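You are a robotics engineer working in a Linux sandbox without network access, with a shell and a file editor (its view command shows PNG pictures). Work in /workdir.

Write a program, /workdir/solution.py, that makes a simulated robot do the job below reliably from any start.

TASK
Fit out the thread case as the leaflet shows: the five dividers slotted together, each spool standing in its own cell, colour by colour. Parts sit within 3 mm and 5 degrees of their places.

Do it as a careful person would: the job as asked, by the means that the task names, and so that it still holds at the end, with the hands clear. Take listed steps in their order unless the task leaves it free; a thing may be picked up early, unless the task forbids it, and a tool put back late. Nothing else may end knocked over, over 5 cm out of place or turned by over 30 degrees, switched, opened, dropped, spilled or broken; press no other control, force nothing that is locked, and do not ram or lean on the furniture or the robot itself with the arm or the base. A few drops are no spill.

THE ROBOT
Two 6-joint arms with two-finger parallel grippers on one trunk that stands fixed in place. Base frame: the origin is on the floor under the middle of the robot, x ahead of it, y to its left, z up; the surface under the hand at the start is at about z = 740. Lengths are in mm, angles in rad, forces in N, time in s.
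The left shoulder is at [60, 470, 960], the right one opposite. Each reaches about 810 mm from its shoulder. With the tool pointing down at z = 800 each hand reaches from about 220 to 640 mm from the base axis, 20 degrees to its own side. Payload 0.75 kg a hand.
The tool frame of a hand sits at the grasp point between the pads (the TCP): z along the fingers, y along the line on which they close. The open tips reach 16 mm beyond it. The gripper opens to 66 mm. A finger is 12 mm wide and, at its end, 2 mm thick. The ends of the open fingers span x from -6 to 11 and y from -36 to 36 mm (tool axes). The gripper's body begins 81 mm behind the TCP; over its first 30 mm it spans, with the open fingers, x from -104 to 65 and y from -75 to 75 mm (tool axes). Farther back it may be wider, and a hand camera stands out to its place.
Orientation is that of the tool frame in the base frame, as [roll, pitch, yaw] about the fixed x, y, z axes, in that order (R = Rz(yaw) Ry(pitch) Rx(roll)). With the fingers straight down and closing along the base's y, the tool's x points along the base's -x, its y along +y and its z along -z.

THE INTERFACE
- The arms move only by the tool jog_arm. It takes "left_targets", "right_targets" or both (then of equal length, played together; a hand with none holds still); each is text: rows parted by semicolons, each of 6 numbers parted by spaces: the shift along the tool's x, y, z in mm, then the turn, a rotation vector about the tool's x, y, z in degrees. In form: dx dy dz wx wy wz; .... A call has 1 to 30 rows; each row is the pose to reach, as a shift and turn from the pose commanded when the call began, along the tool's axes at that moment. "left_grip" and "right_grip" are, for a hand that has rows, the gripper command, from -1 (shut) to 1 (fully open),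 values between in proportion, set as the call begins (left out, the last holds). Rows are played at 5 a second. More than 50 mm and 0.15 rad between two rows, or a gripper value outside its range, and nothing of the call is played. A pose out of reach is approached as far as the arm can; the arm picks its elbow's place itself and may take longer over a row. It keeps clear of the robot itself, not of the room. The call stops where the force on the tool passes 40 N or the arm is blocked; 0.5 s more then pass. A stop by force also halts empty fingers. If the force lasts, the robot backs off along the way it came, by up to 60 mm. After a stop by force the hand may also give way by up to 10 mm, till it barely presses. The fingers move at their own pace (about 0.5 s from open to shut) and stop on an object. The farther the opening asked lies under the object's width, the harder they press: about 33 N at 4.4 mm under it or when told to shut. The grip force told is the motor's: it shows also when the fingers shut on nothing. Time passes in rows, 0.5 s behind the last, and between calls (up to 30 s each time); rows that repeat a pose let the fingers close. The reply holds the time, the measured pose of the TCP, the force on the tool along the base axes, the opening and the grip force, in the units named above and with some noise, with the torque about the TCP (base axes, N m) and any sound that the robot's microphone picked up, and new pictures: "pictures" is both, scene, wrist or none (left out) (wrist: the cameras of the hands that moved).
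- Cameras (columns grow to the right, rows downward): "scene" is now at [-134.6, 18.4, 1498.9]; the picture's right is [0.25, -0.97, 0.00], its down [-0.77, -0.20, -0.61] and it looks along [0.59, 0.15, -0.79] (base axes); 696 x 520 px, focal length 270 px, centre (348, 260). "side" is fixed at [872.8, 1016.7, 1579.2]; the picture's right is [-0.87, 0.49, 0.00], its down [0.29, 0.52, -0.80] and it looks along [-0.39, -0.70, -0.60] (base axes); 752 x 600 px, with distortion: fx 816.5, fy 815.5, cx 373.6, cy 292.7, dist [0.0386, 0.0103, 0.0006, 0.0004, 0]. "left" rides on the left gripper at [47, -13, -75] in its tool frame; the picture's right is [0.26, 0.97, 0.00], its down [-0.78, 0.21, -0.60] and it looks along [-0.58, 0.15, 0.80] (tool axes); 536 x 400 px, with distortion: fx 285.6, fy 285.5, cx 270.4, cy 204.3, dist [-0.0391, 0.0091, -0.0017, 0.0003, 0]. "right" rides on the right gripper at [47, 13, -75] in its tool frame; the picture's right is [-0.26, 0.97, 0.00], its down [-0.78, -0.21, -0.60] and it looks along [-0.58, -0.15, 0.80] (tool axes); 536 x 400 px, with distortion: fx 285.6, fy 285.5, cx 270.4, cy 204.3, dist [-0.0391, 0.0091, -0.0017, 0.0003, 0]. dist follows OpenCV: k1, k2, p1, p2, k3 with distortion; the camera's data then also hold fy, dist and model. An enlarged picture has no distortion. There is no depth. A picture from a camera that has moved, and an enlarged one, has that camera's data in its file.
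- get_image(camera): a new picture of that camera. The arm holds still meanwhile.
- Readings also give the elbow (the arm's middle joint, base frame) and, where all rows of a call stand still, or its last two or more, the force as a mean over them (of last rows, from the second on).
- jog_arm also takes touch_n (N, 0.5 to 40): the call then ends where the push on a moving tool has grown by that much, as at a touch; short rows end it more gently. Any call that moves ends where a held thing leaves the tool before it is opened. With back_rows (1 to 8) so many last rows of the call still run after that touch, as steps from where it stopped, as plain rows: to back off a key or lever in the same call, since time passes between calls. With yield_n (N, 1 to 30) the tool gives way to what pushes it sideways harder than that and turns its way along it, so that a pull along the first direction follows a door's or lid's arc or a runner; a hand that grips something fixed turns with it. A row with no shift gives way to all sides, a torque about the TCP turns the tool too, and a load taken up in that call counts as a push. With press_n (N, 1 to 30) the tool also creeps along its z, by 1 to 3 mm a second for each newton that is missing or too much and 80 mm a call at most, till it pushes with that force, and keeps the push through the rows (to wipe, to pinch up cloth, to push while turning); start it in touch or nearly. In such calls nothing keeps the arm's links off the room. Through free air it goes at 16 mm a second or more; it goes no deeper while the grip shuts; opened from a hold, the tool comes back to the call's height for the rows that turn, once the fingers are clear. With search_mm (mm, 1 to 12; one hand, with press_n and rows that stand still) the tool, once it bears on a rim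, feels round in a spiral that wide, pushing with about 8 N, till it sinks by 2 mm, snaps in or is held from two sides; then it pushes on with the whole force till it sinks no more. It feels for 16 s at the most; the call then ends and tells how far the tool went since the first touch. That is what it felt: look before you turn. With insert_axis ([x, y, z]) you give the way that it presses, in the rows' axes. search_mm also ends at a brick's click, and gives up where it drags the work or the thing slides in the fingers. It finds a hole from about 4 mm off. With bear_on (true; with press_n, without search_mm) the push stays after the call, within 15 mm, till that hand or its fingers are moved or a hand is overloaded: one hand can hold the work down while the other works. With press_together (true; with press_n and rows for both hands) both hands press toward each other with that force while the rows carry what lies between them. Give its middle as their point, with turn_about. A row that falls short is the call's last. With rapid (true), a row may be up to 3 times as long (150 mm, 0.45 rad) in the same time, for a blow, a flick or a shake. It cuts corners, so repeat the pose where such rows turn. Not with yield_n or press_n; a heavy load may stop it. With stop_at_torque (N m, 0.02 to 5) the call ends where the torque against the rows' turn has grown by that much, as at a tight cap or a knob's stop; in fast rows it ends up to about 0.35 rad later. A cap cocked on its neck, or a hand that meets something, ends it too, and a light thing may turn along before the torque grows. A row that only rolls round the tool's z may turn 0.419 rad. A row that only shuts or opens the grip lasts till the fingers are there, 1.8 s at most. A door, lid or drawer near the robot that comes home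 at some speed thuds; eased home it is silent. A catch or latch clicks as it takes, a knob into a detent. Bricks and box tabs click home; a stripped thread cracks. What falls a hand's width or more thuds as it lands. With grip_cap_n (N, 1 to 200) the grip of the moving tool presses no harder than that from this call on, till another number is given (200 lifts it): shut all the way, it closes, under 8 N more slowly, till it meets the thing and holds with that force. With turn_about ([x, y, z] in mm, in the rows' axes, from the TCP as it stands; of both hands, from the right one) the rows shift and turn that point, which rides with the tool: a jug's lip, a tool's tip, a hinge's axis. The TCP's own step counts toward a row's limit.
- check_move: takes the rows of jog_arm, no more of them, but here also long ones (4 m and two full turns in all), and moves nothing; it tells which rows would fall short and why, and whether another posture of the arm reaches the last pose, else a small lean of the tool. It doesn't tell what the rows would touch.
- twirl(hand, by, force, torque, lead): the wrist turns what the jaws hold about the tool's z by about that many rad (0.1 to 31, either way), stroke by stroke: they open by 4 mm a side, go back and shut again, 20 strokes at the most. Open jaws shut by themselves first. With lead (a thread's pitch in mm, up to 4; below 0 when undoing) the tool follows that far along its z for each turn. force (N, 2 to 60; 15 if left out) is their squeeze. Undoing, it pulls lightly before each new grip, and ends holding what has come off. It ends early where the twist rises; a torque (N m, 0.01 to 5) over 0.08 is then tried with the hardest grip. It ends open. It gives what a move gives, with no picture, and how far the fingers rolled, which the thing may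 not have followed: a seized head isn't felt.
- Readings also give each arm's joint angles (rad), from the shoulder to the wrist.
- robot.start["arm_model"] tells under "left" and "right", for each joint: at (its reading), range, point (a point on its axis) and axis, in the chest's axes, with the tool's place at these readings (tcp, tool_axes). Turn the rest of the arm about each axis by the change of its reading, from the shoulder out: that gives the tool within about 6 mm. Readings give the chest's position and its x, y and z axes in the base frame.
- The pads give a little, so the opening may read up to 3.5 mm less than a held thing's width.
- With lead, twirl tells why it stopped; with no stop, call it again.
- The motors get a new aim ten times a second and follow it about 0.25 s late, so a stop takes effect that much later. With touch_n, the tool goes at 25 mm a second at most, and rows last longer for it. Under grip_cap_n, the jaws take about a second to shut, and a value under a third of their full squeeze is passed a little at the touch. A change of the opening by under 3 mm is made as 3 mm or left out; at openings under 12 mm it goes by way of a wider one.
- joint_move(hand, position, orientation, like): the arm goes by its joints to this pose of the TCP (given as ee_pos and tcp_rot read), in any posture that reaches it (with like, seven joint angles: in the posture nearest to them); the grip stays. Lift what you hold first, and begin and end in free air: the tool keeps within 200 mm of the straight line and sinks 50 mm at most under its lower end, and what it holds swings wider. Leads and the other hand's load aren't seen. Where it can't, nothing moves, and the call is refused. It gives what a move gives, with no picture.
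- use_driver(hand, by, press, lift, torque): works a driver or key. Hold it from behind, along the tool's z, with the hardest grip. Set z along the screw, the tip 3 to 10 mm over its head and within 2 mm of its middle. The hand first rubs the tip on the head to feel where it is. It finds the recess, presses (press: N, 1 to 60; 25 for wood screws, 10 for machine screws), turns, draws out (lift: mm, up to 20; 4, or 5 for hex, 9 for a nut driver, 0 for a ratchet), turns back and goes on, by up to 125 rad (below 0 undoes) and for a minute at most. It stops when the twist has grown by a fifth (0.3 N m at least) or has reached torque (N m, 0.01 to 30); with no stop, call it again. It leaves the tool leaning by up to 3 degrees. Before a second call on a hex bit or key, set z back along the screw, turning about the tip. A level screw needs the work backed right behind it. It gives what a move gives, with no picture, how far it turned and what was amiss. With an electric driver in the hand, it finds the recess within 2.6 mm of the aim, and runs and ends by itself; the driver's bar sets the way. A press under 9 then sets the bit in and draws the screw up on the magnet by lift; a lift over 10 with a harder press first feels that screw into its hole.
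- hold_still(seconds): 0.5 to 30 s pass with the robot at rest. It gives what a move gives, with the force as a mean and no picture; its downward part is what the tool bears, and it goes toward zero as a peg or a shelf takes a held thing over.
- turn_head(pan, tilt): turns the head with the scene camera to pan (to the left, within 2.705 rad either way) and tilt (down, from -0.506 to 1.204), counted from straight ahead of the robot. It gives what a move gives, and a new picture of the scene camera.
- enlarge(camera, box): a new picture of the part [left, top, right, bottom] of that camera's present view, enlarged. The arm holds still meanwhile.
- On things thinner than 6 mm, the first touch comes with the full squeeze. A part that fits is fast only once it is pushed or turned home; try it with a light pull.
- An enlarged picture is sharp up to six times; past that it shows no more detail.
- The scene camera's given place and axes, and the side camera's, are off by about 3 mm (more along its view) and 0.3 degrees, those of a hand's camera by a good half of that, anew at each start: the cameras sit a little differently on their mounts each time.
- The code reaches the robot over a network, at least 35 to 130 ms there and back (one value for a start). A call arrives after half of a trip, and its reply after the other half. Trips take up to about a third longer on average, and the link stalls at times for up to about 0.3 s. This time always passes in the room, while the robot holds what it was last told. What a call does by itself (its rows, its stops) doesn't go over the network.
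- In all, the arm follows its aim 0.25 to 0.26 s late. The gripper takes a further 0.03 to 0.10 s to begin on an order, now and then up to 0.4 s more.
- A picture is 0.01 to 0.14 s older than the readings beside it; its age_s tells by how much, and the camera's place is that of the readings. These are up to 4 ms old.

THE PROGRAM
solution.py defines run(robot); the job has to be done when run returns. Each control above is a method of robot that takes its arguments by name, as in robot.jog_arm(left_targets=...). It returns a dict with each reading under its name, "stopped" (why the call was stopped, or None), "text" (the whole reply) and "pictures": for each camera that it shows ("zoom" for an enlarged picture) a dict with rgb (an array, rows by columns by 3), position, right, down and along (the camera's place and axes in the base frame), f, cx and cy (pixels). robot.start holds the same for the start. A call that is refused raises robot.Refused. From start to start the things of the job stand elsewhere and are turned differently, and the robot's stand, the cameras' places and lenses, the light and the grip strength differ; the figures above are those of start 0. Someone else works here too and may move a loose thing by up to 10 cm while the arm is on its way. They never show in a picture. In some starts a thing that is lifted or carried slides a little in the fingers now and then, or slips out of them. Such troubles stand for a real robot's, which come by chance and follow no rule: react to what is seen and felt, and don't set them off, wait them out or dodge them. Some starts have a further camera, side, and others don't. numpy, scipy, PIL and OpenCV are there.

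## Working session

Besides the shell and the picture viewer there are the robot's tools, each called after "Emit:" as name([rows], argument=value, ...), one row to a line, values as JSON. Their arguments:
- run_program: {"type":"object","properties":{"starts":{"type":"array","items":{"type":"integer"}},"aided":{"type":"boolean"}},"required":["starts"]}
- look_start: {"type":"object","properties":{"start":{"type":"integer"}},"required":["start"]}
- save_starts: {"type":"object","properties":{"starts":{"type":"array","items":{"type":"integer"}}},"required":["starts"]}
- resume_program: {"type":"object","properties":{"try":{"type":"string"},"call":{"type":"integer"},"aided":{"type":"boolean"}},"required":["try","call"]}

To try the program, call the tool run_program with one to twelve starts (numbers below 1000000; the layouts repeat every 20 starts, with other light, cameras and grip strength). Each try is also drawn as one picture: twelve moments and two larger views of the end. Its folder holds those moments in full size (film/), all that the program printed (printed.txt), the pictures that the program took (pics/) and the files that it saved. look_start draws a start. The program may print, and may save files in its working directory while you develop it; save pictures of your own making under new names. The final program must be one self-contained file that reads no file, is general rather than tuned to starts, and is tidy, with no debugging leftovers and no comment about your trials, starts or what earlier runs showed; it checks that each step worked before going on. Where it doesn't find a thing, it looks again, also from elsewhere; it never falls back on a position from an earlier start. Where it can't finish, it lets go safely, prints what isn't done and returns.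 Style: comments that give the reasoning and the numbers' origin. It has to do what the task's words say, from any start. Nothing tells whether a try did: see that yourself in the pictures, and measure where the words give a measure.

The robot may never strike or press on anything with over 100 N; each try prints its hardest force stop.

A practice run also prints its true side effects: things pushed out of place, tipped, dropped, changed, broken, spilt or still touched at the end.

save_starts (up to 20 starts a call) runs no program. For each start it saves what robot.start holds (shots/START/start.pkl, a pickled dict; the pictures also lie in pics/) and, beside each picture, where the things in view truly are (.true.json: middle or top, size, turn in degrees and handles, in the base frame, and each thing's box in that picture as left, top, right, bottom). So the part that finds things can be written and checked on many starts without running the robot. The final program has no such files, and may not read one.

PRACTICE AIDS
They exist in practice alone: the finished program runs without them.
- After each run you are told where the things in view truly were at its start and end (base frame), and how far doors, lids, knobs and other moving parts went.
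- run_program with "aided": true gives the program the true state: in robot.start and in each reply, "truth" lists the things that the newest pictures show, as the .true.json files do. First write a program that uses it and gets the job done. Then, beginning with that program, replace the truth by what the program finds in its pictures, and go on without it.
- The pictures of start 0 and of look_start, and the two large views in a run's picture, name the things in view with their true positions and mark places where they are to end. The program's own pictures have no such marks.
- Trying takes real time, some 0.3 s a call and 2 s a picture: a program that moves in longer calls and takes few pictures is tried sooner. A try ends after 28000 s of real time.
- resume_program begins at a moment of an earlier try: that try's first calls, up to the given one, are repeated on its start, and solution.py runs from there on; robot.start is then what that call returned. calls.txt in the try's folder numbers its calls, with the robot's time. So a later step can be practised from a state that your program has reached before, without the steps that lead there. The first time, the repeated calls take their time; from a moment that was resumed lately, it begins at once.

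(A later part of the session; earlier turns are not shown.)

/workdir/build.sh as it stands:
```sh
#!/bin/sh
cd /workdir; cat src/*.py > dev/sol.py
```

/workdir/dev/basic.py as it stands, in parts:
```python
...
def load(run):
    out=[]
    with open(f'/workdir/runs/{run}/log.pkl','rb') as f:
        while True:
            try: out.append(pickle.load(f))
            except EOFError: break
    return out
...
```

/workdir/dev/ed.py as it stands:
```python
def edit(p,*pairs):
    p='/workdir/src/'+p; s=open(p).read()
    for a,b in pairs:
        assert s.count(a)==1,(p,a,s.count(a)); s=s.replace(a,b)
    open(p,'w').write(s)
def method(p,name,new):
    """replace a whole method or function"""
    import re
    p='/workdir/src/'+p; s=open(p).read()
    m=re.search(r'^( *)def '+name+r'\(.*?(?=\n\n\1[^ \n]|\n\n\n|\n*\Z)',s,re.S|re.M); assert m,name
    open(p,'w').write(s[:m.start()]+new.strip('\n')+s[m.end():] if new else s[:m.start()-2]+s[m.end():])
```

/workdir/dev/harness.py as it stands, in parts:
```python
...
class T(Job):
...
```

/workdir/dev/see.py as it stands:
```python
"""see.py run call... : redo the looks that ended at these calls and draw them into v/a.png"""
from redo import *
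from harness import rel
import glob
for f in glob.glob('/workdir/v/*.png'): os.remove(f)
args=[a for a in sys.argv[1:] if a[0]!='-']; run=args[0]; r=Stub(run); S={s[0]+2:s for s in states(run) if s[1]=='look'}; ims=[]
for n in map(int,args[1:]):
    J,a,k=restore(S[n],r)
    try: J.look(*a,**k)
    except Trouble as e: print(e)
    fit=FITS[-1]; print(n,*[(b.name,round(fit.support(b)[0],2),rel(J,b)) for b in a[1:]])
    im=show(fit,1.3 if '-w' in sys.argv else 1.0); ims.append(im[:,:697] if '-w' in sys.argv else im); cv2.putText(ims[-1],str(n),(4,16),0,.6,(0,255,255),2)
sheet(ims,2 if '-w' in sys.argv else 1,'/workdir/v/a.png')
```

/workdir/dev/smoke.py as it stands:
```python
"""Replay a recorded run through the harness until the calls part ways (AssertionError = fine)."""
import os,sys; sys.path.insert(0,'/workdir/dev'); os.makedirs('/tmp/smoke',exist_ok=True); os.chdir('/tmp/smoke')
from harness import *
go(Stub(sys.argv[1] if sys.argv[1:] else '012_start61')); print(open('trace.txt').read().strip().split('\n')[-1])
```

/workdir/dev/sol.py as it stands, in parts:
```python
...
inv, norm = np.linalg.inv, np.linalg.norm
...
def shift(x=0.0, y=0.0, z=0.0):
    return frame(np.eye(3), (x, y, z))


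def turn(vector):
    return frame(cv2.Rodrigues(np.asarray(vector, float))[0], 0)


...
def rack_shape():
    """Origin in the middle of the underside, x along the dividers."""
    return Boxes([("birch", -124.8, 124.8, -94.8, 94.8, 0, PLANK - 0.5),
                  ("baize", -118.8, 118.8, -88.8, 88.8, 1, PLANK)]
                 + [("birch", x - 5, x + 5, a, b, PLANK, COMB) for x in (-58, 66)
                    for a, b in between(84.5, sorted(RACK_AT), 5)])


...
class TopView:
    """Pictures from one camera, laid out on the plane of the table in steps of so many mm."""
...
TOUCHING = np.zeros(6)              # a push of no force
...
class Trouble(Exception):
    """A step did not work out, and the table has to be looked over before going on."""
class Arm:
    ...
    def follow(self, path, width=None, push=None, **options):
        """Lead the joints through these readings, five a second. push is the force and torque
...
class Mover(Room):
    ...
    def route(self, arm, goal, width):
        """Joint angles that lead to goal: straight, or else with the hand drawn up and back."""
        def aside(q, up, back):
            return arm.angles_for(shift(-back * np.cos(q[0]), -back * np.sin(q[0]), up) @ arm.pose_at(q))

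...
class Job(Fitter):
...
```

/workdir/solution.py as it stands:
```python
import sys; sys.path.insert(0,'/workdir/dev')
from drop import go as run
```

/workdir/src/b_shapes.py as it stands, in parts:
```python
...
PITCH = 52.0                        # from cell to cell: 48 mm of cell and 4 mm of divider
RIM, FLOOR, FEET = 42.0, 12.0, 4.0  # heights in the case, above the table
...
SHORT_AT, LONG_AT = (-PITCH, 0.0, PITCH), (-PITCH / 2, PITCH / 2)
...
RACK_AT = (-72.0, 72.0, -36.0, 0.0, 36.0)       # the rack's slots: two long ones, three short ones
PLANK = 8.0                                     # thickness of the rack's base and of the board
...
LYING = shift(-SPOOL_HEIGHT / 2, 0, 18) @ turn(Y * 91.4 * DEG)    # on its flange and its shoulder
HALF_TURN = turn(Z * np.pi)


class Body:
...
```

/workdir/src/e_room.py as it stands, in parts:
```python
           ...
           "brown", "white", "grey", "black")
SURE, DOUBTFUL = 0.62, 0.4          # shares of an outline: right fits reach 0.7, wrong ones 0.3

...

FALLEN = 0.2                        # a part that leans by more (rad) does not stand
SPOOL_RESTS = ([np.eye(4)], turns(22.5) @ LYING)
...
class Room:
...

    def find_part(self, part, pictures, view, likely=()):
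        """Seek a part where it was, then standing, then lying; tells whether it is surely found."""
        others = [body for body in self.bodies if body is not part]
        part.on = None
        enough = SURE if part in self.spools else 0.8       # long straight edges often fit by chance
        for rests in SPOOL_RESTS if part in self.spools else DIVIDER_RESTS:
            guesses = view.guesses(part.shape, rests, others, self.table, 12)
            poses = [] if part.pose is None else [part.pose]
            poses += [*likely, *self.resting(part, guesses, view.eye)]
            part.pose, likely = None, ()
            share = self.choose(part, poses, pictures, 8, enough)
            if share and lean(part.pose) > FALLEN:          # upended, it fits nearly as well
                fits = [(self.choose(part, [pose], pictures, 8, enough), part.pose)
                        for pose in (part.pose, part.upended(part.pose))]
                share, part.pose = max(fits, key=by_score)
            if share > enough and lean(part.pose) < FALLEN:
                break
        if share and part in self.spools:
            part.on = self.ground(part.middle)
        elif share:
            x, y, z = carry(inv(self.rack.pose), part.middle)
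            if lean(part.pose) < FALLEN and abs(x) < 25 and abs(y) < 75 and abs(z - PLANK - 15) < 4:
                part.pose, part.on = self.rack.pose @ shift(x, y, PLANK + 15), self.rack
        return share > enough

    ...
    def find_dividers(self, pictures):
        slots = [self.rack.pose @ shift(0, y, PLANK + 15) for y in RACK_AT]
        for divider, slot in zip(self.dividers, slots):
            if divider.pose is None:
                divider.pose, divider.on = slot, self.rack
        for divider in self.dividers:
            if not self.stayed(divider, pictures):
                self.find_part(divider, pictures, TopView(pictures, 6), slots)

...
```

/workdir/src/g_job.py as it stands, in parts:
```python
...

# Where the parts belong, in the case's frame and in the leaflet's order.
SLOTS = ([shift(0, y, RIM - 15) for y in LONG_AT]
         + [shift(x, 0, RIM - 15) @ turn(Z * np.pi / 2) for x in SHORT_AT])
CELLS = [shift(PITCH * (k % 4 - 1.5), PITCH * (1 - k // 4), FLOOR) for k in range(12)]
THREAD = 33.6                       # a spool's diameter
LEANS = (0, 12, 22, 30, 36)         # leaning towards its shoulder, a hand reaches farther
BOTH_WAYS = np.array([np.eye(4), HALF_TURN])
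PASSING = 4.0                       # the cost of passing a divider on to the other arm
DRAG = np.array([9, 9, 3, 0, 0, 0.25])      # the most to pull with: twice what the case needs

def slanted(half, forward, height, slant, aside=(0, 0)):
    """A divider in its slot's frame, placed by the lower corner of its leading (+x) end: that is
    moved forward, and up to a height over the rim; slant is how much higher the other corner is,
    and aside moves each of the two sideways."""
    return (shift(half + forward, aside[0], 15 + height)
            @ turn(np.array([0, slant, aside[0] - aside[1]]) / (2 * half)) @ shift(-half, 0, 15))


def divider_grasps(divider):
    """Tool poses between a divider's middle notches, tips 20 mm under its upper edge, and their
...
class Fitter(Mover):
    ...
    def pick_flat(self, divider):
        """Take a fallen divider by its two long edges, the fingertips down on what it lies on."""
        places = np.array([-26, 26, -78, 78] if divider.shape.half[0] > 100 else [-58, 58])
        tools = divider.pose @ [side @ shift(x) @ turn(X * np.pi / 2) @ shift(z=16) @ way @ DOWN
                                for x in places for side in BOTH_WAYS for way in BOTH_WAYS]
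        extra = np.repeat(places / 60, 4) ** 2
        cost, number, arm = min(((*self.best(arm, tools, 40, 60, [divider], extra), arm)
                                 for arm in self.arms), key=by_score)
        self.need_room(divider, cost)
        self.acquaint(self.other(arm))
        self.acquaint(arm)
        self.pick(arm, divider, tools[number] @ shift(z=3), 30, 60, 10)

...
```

```bash
cd /workdir; tail -60 runs/017_start151/trace.txt | cut -c1-130; cat dev/redo.py dev/t_div.py
```

```text
[488]   r6 w86/620 m0.4 
[494]   r6 w87/552 m0.8 
[499]   r6 w91/564 m0.3 
[503]   r6 w97/110 m0.5 
[506]   r6 w95/52 m0.6 
[509]   r6 w89/560 m0.2 
[515]   r6 w92/130 m0.8 
[521]   r6 w87/552 m0.1 
[526]   r6 w91/183 m0.3 
[526] !! While trying to slot in short divider 3: the short divider is not to be found
[526] WITHDRAW t=1300
[530] SURVEY t=1311
[533]   missing [] lying []
[533] FIT_DIVIDER t=1311
[533] SEARCH t=1311 short divider
[537]   r6 w86/544 m0.1 
[540]   r6 w85/649 m0.5 
[543]   r6 w85/315 m0.4 
[546]   r6 w86/283 m0.6 
[549]   r6 w81/619 m0.5 
[554]   r6 w95/218 m0.3 
[557]   r6 w93/380 m0.6 
[561]   r6 w96/628 m0.5 
[564]   r6 w86/421 m0.4 
[567]   r6 w84/539 m1.0 
[573]   r6 w86/621 m0.4 
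[579]   r6 w88/573 m0.2 
[584]   r6 w93/572 m0.7 
[588]   r6 w97/105 m0.2 
[591]   r6 w68/34 m0.9 
[594]   r6 w87/545 m0.3 
[600]   r6 w93/142 m0.4 
[606]   r6 w87/550 m0.1 
[611]   r6 w87/181 m0.3 
[611] !! While trying to slot in short divider 3: the short divider is not to be found
[611] WITHDRAW t=1536
[615] SURVEY t=1546
[618]   missing [] lying []
[618] FIT_DIVIDER t=1546
[618] SEARCH t=1546 short divider
[622]   r6 w88/560 m0.2 
[625]   r6 w90/333 m0.3 
[628]   r6 w86/280 m0.4 
[631]   r6 w84/631 m0.2 
[631] TAKE t=1577 left short divider    
[634]   r22 w93/419 m0.5 shor 85/50 91/143 slot(-8.8 0.2 -20.4|-7.3 0.3 1.2|0.0) 
[637]   r6 w94/444 m0.3 shor 87/53 91/135 slot(-8.9 0.0 -20.7|-7.3 0.6 1.6|-0.0) 
[641]   r6 w95/381 m0.7 shor 85/46 91/93 slot(-8.7 -0.6 -20.5|-7.0 0.4 2.4|-0.3) 
[642] SLOT_IN t=1592 left 
[645]   r22 w94/429 m0.4 case 95/140 97/525 at(394.9 22.9 -168.1) shor 89/42 98/123 slot(-9.9 -0.7 22.1|-7.7 -0.5 48.3|-0.1) hold(
[648]   r6 w95/408 m0.9 case 96/131 96/484 at(394.9 22.9 -168.1) shor 86/44 92/108 slot(-7.3 1.3 1.4|-5.4 1.4 26.4|0.5) hold(0.3 2
[651]   r6 w96/412 m0.4 case 97/115 96/493 at(395.0 22.9 -168.1) shor 91/50 92/102 slot(-8.6 0.0 -8.8|-6.5 -0.2 16.9|0.0) hold(-0.
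[656]   r6 w93/417 m0.5 case 96/110 96/516 at(394.6 23.5 -167.8) shor 81/44 91/96 slot(-0.9 1.1 -7.4|0.9 2.5 16.8|0.1) hold(-0.2 2
[659]   r6 w94/373 m0.5 case 96/110 96/506 at(394.3 24.2 -167.4) shor 82/47 84/87 slot(0.0 0.8 -5.5|0.4 2.2 6.3|-0.3) hold(-0.3 2.
[662]   r6 w96/376 m0.3 case 96/107 97/520 at(394.0 25.1 -167.0) shor 89/50 89/88 slot(1.0 1.1 -6.8|1.0 0.6 -8.2|-0.0) hold(-0.0 2
[665]   r6 w97/344 m0.4 case 95/86 95/491 at(393.7 25.4 -166.9) shor 88/45 90/73 slot(0.3 0.9 -20.9|0.3 0.7 -21.1|0.0) hold(-0.1 2
[668]   r6 w97/322 m0.2 case 94/76 94/474 at(393.7 25.4 -166.9) shor 92/44 95/60 slot(-0.2 0.9 -28.8|-0.2 0.1 -29.1|0.0) hold(-0.2
[672]   r6 w96/397 m0.6 case 93/105 95/529 at(393.8 25.4 -166.9) shor 95/60 96/104 slot(-0.2 0.7 -29.0|-0.2 0.1 -29.0|-0.2) 
[672] WITHDRAW t=1628
[677] END t=1641 cpu 319 real 1465 offs 1.3 1.9 2.1
"""Redo a recorded step (look, survey) offline with the present code."""
from util import *
import io
class Stub:
    class Refused(Exception): pass
    def __init__(s,run): s.L=[l for l in load(run) if l[1]!='note']; s.n=0; s.off=s.L[1][0]-1
    @property
    def start(s): return full(s.L[0][3])
    def __getattr__(s,name):
        def f(**kw):
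            s.n+=1; l=s.L[s.n-s.off]; assert l[1]==name,(s.n,name,l[1]); return full(l[3])
        return f
def states(run):
    out=[]
    with open(f'/workdir/runs/{run}/states.pkl','rb') as f:
        while True:
            try: out.append(pickle.load(f))
            except EOFError: return out
def unsnap(b,r):
    class U(pickle.Unpickler):
        def persistent_load(s,k): return r if k=='r' else SLOTS[int(k[4])] if k[0]=='s' else None
    return U(io.BytesIO(b)).load()
FITS=[]
class Fit2(sol.Fit):
    def __init__(s,looks,bodies,freedoms,reach,*a,**k):
        super().__init__(looks,bodies,freedoms,reach,*a,**k); s.looks,s.freedoms,s.reach0=looks,freedoms,reach; FITS.append(s); del FITS[:-3]
sol.Fit=Fit2
def restore(st,r,cls=None):
    d,a,k=unsnap(st[2],r); J=(cls or Job).__new__(cls or Job); J.__dict__.update(d); r.n=st[0]; return J,a,k
def show(fit,scale=1.3):
    ims=[draw(p,fit.edges,scale*400/p.size[1]) for p,_ in fit.looks]; n=min(map(len,ims)); return np.hstack([i[:n] for i in ims])
_restore=restore
def restore(st,r,cls=None):
    J,a,k=_restore(st,r,cls); J.case.shape,J.rack.shape=case_shape(),rack_shape()
    for s,c in zip(J.spools,COLOURS): s.shape=spool_shape(c)
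    if J.table is not None: J.surround=Body('surround',surround_shape(*J.table.shape.half[:2]),J.table.pose)
    if J.rack.pose is not None and J.rack.pose[0,0]<0: J.rack.pose=J.rack.pose@HALF_TURN
    J.leaflet.shape,J.board.shape=leaflet_shape(),board_shape()
    return J,a,k
"""finding a fallen divider in recorded search views; errors against the truth"""
from redo import *
import glob
def dataset(runs):
    out=[]
    for d in sorted(glob.glob('/workdir/runs/%s_*/states.pkl'%runs)):
        run=d.split('/')[-2]; r=Stub(run); seen=[]; L={l[0]:l[3] for l in r.L}
        for s in states(run):
            if s[1]=='search': J,a,k=restore(s,r); i=J.dividers.index(a[0]) if a[0] in J.dividers else None; known=a[0].pose
            if s[1]!='look': continue
            J,a,k=restore(s,r)
            if 'at' not in k or i is None: continue
            T=[L[n]['truth'] for n in L if n<=s[0]+2 and len(L[n].get('truth',()))>=15 and 'divider' in str(L[n]['truth'][5])][-1]
            off=carry(J.case.pose,(0,-9,21))-T[0]['centre']; t=max(T[1:6],key=lambda t:min(norm(o.middle-off-t['centre']) for o in J.dividers if o.pose is not None))
            key=np.r_[t['centre'],k['at']/8]
            if any(norm(key-o)<4 for o in seen): continue
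            seen.append(key); pics=J.look(*a,**k); J.dividers[i].pose=known; J.robot=J.left.robot=J.right.robot=None
            out.append((run[9:]+':%d'%(s[0]+2),J,J.dividers[i],pics,t['centre']+off,t['yaw']))
    return out
def get(runs):
    if not os.path.exists('div%s.pkl'%runs): pickle.dump(dataset(runs),open('div%s.pkl'%runs,'wb'))
    return pickle.load(open('div%s.pkl'%runs,'rb'))
def say(J,part,pics,m): 
    if part.pose is None: return '-'
    v=J.test(part,pics,2); f=FITS[-1]
    return '%.2f w%d h%d e%.0f lean%.0f pitch%.0f'%(v,f.support(part,pics[0])[1],f.support(part,pics[1])[1],norm(part.middle-m),lean(part.pose)/DEG,part.pose[2,0]/DEG)
if __name__=='__main__':
    D=get(sys.argv[1]); ims=[]
    for f in glob.glob('/workdir/v/*.png'): os.remove(f)
    for tag,J,part,pics,m,yaw in D:
        J.rack.shape=rack_shape(); J.rack.pose=J.rack.pose@BOTH_WAYS[int(J.rack.pose[0,0]<0)]
        if len(sys.argv)>2 and tag not in sys.argv: continue
        t=time.time(); s=J.find_part(part,pics,TopView(pics[:1],6)); print(tag,'z%.0f'%(m[2]-740),'SURE' if s else '',say(J,part,pics,m),'%.0fs'%(time.time()-t),flush=True)
        if len(sys.argv)>2: ims.append(show(FITS[-1],.7))
    if ims: sheet(ims,2,'/workdir/v/a.png')
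```

```bash
cd /workdir/dev; timeout 550 python3 t_div.py 017 2>&1 | tail -70
```

```text
143:67 z20 SURE 0.93 w105 h151 e1 lean90 pitch-0 4s
144:85 z20 SURE 0.87 w97 h118 e1 lean90 pitch-0 4s
144:251 z20 SURE 0.90 w103 h135 e1 lean90 pitch-0 4s
146:136 z27 SURE 0.97 w117 h135 e1 lean0 pitch0 0s
147:202 z27 SURE 0.92 w71 h51 e1 lean0 pitch0 0s
147:273 z17 SURE 0.91 w117 h123 e2 lean93 pitch-5 3s
151:132 z47  0.62 w6 h89 e21 lean4 pitch4 4s
151:135 z47  - 1s
151:138 z47  0.69 w42 h25 e112 lean139 pitch-0 2s
151:149 z47  - 2s
151:152 z47  - 1s
151:156 z47  - 2s
151:159 z47  0.76 w3 h66 e22 lean1 pitch1 3s
151:168 z47  0.80 w20 h62 e27 lean50 pitch-1 4s
151:179 z47  - 2s
151:183 z47  - 1s
151:186 z47 SURE 0.87 w0 h72 e24 lean1 pitch-1 1s
151:195 z47 SURE 0.85 w1 h95 e25 lean1 pitch-0 0s
151:206 z47  - 2s
151:384 z47  0.67 w18 h36 e59 lean151 pitch1 4s
151:540 z47  0.61 w24 h90 e11 lean1 pitch-0 4s
159:94 z15 SURE 0.88 w88 h151 e1 lean1 pitch0 0s
```

```bash
cd /workdir/dev; timeout 550 python3 t_div.py 017 151:132 151:540 2>&1 | tail -70
```

```text
151:132 z47  0.62 w6 h89 e21 lean4 pitch4 4s
151:540 z47  0.61 w24 h90 e11 lean1 pitch-0 4s
```

View /workdir/v/a.png

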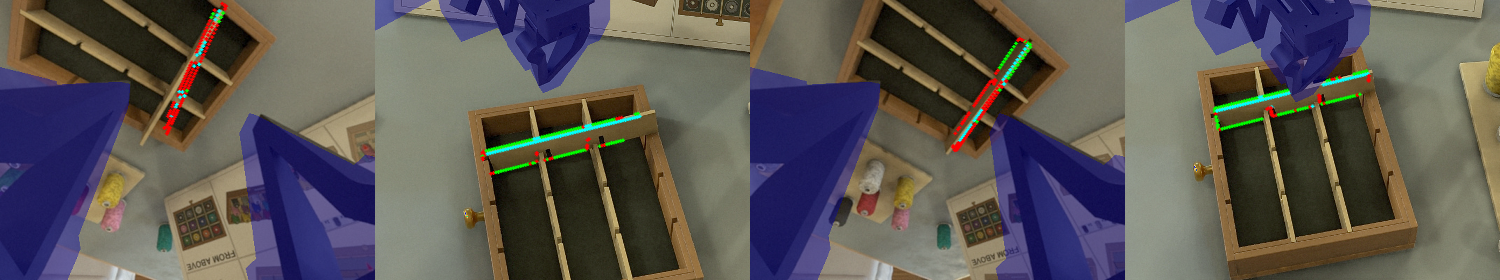

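```bash
cd /workdir; cat > /tmp/e1.py <<'EOF'
import sys; sys.path.insert(0,'/workdir/dev')
from ed import *
edit('g_job.py',('''# Where the parts belong, in the case's frame and in the leaflet's order.
SLOTS = ([shift(0, y, RIM - 15) for y in LONG_AT]
         + [shift(x, 0, RIM - 15) @ turn(Z * np.pi / 2) for x in SHORT_AT])
CELLS = [shift(PITCH * (k % 4 - 1.5), PITCH * (1 - k // 4), FLOOR) for k in range(12)]
''',''),('''BOTH_WAYS = np.array([np.eye(4), HALF_TURN])
''',''),('''def slanted(half, forward, height, slant, aside=(0, 0)):
    """A divider in its slot's frame, placed by the lower corner of its leading (+x) end: that is
    moved forward, and up to a height over the rim; slant is how much higher the other corner is,
    and aside moves each of the two sideways."""
    return (shift(half + forward, aside[0], 15 + height)
            @ turn(np.array([0, slant, aside[0] - aside[1]]) / (2 * half)) @ shift(-half, 0, 15))


''',''))
edit('b_shapes.py',('''HALF_TURN = turn(Z * np.pi)
''','''HALF_TURN = turn(Z * np.pi)
BOTH_WAYS = np.array([np.eye(4), HALF_TURN])
'''))
edit('e_room.py',('''SURE, DOUBTFUL =''','''# Where the parts belong, in the case's frame and in the leaflet's order.
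SLOTS = ([shift(0, y, RIM - 15) for y in LONG_AT]
         + [shift(x, 0, RIM - 15) @ turn(Z * np.pi / 2) for x in SHORT_AT])
CELLS = [shift(PITCH * (k % 4 - 1.5), PITCH * (1 - k // 4), FLOOR) for k in range(12)]
SURE, DOUBTFUL ='''),
('''FALLEN = 0.2 ''','''def slanted(half, forward, height, slant, aside=(0, 0)):
    """A divider in its slot's frame, placed by the lower corner of its leading (+x) end: that is
    moved forward, and up to a height over the rim; slant is how much higher the other corner is,
    and aside moves each of the two sideways."""
    return (shift(half + forward, aside[0], 15 + height)
            @ turn(np.array([0, slant, aside[0] - aside[1]]) / (2 * half)) @ shift(-half, 0, 15))


FALLEN = 0.2 '''),
('''    def find_part(self, part, pictures, view, likely=()):''','''    def haunts(self, divider):
        """Where a lost divider may well be: back in the rack, or more or less down in its slot."""
        half = divider.shape.half[0]
        sunk = [np.eye(4), shift(z=15), *BOTH_WAYS @ slanted(half, -8, -22, 23)]
        return [pose for one, y, slot in zip(self.dividers, RACK_AT, SLOTS) if one.name == divider.name
                for pose in (self.rack.pose @ shift(0, y, PLANK + 15), *self.case.pose @ slot @ sunk)]

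    def find_part(self, part, pictures, view):'''),
('''        part.on = None
        enough''','''        part.on, likely = None, () if part in self.spools else self.haunts(part)
        enough'''),
('''        slots = [self.rack.pose @ shift(0, y, PLANK + 15) for y in RACK_AT]
        for divider, slot in zip(self.dividers, slots):
            if divider.pose is None:
                divider.pose, divider.on = slot, self.rack
''','''        for divider, y in zip(self.dividers, RACK_AT):
            if divider.pose is None:
                divider.pose, divider.on = self.rack.pose @ shift(0, y, PLANK + 15), self.rack
'''),('TopView(pictures, 6), slots)','TopView(pictures, 6))'))
EOF
python3 /tmp/e1.py; ./build.sh; cd dev;  timeout 550 python3 t_div.py 017 2>&1 | tail -70
```

```text
143:67 z20 SURE 0.93 w105 h151 e1 lean90 pitch-0 4s
144:85 z20 SURE 0.87 w97 h118 e1 lean90 pitch-0 4s
144:251 z20 SURE 0.90 w103 h135 e1 lean90 pitch-0 4s
146:136 z27 SURE 0.97 w117 h135 e1 lean0 pitch0 0s
147:202 z27 SURE 0.92 w71 h51 e1 lean0 pitch0 0s
147:273 z17 SURE 0.91 w117 h123 e2 lean93 pitch-5 3s
151:132 z47 SURE 0.88 w79 h145 e0 lean8 pitch8 0s
151:135 z47  - 1s
151:138 z47  0.69 w42 h25 e112 lean139 pitch-0 3s
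151:149 z47  - 2s
151:152 z47  - 1s
151:156 z47  - 2s
151:159 z47 SURE 0.87 w14 h80 e0 lean8 pitch-8 0s
151:168 z47 SURE 0.86 w54 h106 e0 lean8 pitch-8 0s
151:179 z47  - 2s
151:183 z47  - 1s
151:186 z47 SURE 0.93 w0 h92 e0 lean9 pitch-9 0s
151:195 z47 SURE 0.92 w0 h147 e1 lean8 pitch-8 0s
151:206 z47  - 2s
151:384 z47 SURE 0.87 w52 h131 e0 lean8 pitch-8 0s
151:540 z47 SURE 0.84 w72 h124 e0 lean8 pitch-8 0s
159:94 z15 SURE 0.88 w88 h151 e1 lean1 pitch0 0s
```

```bash
cd /workdir; sed -n '/DROP/,$p' runs/017_start144/trace.txt | cut -c1-170 | sed -n '30,100p'; cd dev; python3 see.py 017_start144 163 166 2>&1 | tail -3
```

```text
[138] SEARCH t=217 long divider
[141]   r7 w86/643 m0.2 
[141] !! While trying to slot in long divider 2: the long divider cannot be taken as it lies
[141] WITHDRAW t=222
[145] SURVEY t=235
[148]   missing [] lying ['long divider']
[148] MAKE_ROOM t=235
[148] FIT_DIVIDER t=235
[148] SEARCH t=235 long divider
[151]   r7 w88/648 m0.3 
[156]   r46 w95/512 m5.2 case 94/318 96/403 at(400.1 23.7 -87.5) 
[159]   r11 w89/524 m3.1 boar 80/93 91/200  
[159] TAKE t=269 left long divider    
[163]   r23 w95/640 m1.3 long 91/111 95/105  
[166]   r6 w97/613 m0.5 long 95/128 96/104  
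[167] !! While trying to slot in long divider 2: the left arm was stopped (stopped in row 4 (left hand): the force on the tool passed its limit at 40 N (the readings are 
[167] WITHDRAW t=287
[172] SURVEY t=298
[175]   missing [] lying ['long divider']
[175] FIT_DIVIDER t=298
[175] SEARCH t=298 long divider
[178]   r6 w87/645 m0.2 
[178] TAKE t=306 left long divider    
[181]   r22 w95/663 m0.5 long 91/115 94/101  
[184]   r6 w96/625 m1.3 long 94/133 95/102  
[185] !! While trying to slot in long divider 2: the left arm was stopped (stopped in row 4 (left hand): the force on the tool passed its limit at 44 N (the readings are 
[185] WITHDRAW t=318
[190] SURVEY t=329
[193]   missing [] lying ['long divider']
[193] FIT_DIVIDER t=329
[193] SEARCH t=329 long divider
[196]   r6 w87/648 m0.4 
[196] TAKE t=337 left long divider    
[199]   r22 w96/663 m0.4 long 95/121 95/102  
[202]   r6 w96/621 m0.3 long 94/134 95/101  
[203] !! While trying to slot in long divider 2: the left arm was stopped (stopped in row 4 (left hand): the force on the tool passed its limit at 41 N (the readings are 
[203] WITHDRAW t=349
[208] SURVEY t=360
[211]   missing [] lying ['long divider']
[211] FIT_DIVIDER t=360
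[211] SEARCH t=360 long divider
[214]   r6 w87/647 m0.2 
[214] TAKE t=368 left long divider    
[217]   r22 w96/663 m0.7 long 92/118 95/103  
[220]   r6 w96/620 m0.4 long 93/129 96/102  
[222]   SETTLE 12.1
[222] !! While trying to slot in long divider 2: the left arm was stopped (stopped in row 1 (left hand): the force on the tool passed its limit at 40 N (the readings are 
[222] WITHDRAW t=380
[227] SURVEY t=391
[230]   missing [] lying ['long divider']
[230] FIT_DIVIDER t=391
[230] SEARCH t=391 long divider
[233]   r6 w87/644 m0.2 
[233] TAKE t=400 left long divider    
[236]   r22 w96/672 m0.1 long 93/123 95/105  
[239]   r6 w96/617 m0.2 long 96/132 95/103  
[241] !! While trying to slot in long divider 2: the fingers closed to 32.3 mm on the long divider
[241] WITHDRAW t=412
[245] SURVEY t=423
[248]   missing [] lying ['long divider']
[248] FIT_DIVIDER t=423
[248] SEARCH t=423 long divider
[251]   r6 w85/629 m0.4 
[251] TAKE t=436 left long divider    
[254]   r22 w98/555 m0.4 long 96/102 94/132  
[257]   r6 w96/532 m0.5 long 94/119 96/129  
[261]   r6 w96/365 m0.2 long 90/95 93/103  
[262] HAND_OVER t=452 long divider 
[265]   r23 w93/152 m1.2 long 91/107 90/142  hold(79.2 -0.1 14.2|-108.0)
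[265] TAKE t=459 right long divider    
[269]   r25 w93/319 m5.1 long 84/66 62/5  
163 ('long divider', np.float64(0.95), '')
166 ('long divider', np.float64(0.97), '')
```

View /workdir/v/a.png

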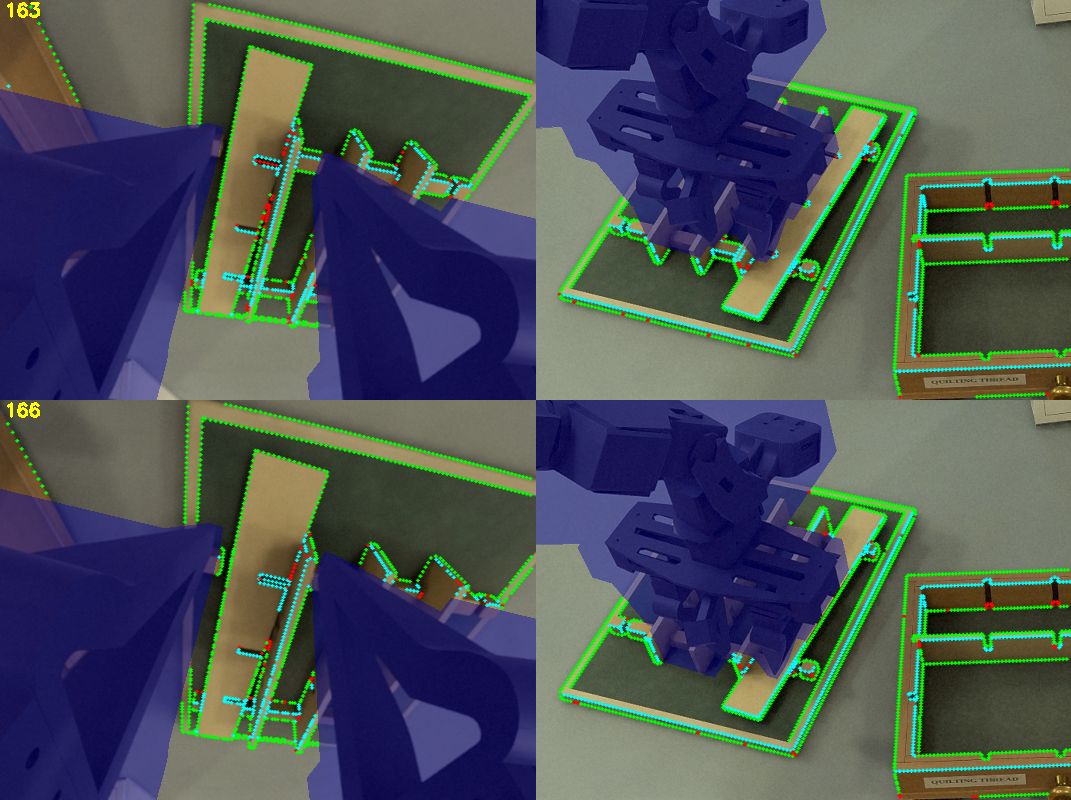

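```bash
cd /workdir; cat > /tmp/e1.py <<'EOF'
import sys; sys.path.insert(0,'/workdir/dev')
from ed import *
edit('g_job.py',('''        """Take a fallen divider by its two long edges, the fingertips down on what it lies on."""
        places = np.array([-26, 26, -78, 78] if divider.shape.half[0] > 100 else [-58, 58])
''','''        """Take a fallen divider by its two long edges, the fingertips down on what it lies on:
        between its notches, or at an end, which may jut out past its neighbours in the rack."""
        places = np.outer((26, 78, 97) if divider.shape.half[0] > 100 else (58, 71), (-1, 1)).ravel()
'''))
EOF
python3 /tmp/e1.py; ./build.sh; cd dev; cat > t_flat.py <<'EOF'
from redo import *
import pickle
for f in ('016','017'):
  for tag,J,part,pics,m,yaw in pickle.load(open('div%s.pkl'%f,'rb')):
    if tag not in sys.argv: continue
    J.rack.shape=rack_shape(); J.rack.pose=J.rack.pose@BOTH_WAYS[int(J.rack.pose[0,0]<0)]
    s=J.find_part(part,pics,TopView(pics[:1],6))
    J.acquaint=lambda a:None
    J.need_room=lambda p,c:print(tag,'cost',c)
    J.pick=lambda arm,d,tool,*a:print(arm.side,(inv(d.pose)@tool)[:3,3].round())
    J.pick_flat(part)
EOF
python3 t_flat.py 143:67 144:85 144:251 147:273
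```

```text
143:67 cost 3.1369700154590636
left [-97.  13.   0.]
144:85 cost 2.7285137617706385
left [97. 13.  0.]
144:251 cost 2.6340960973935204
left [97. 13.  0.]
147:273 cost 1.4313903746415437
left [-71.  13.  -0.]
```

```bash
cd /workdir; cat > dev/drop2.py <<'EOF'
"""Practice only: the whole job, and let two spools fall early on their way."""
from harness import *
import harness
K=int(os.getcwd().split('start')[-1].split('_')[0]) if 'start' in os.getcwd() else 0
rng=np.random.default_rng(K); WHICH={int(w):f for w,f in zip(rng.choice(12,2,replace=False),(rng.uniform(0,.15),rng.uniform(0,1)))}
def travel(s,arm,goal,width=None):
    if arm.held in s.spools and s.spools.index(arm.held) in WHICH:
        frac=WHICH.pop(s.spools.index(arm.held)); path=s.route(arm,goal,arm.width); arm.follow(path[:max(1,int(frac*len(path)))])
        arm.follow([arm.goal]*2,width=42,push=TOUCHING); arm.follow([arm.goal]*3,width=0,push=TOUCHING); raise Trouble('DROP %s %.2f'%(arm.held.name,frac))
    Job.travel(s,arm,goal,width)
T.travel=travel
EOF
cat solution.py; sed -i 's/from drop import/from drop2 import/' solution.py; ./build.sh; python3 dev/smoke.py 2>&1 | tail -3
```

```text
import sys; sys.path.insert(0,'/workdir/dev')
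from drop import go as run
AssertionError((29, 'jog_arm', 'enlarge'))
[28] END t=52 cpu 8 real 8 offs 76.4 137.4 152.7
```

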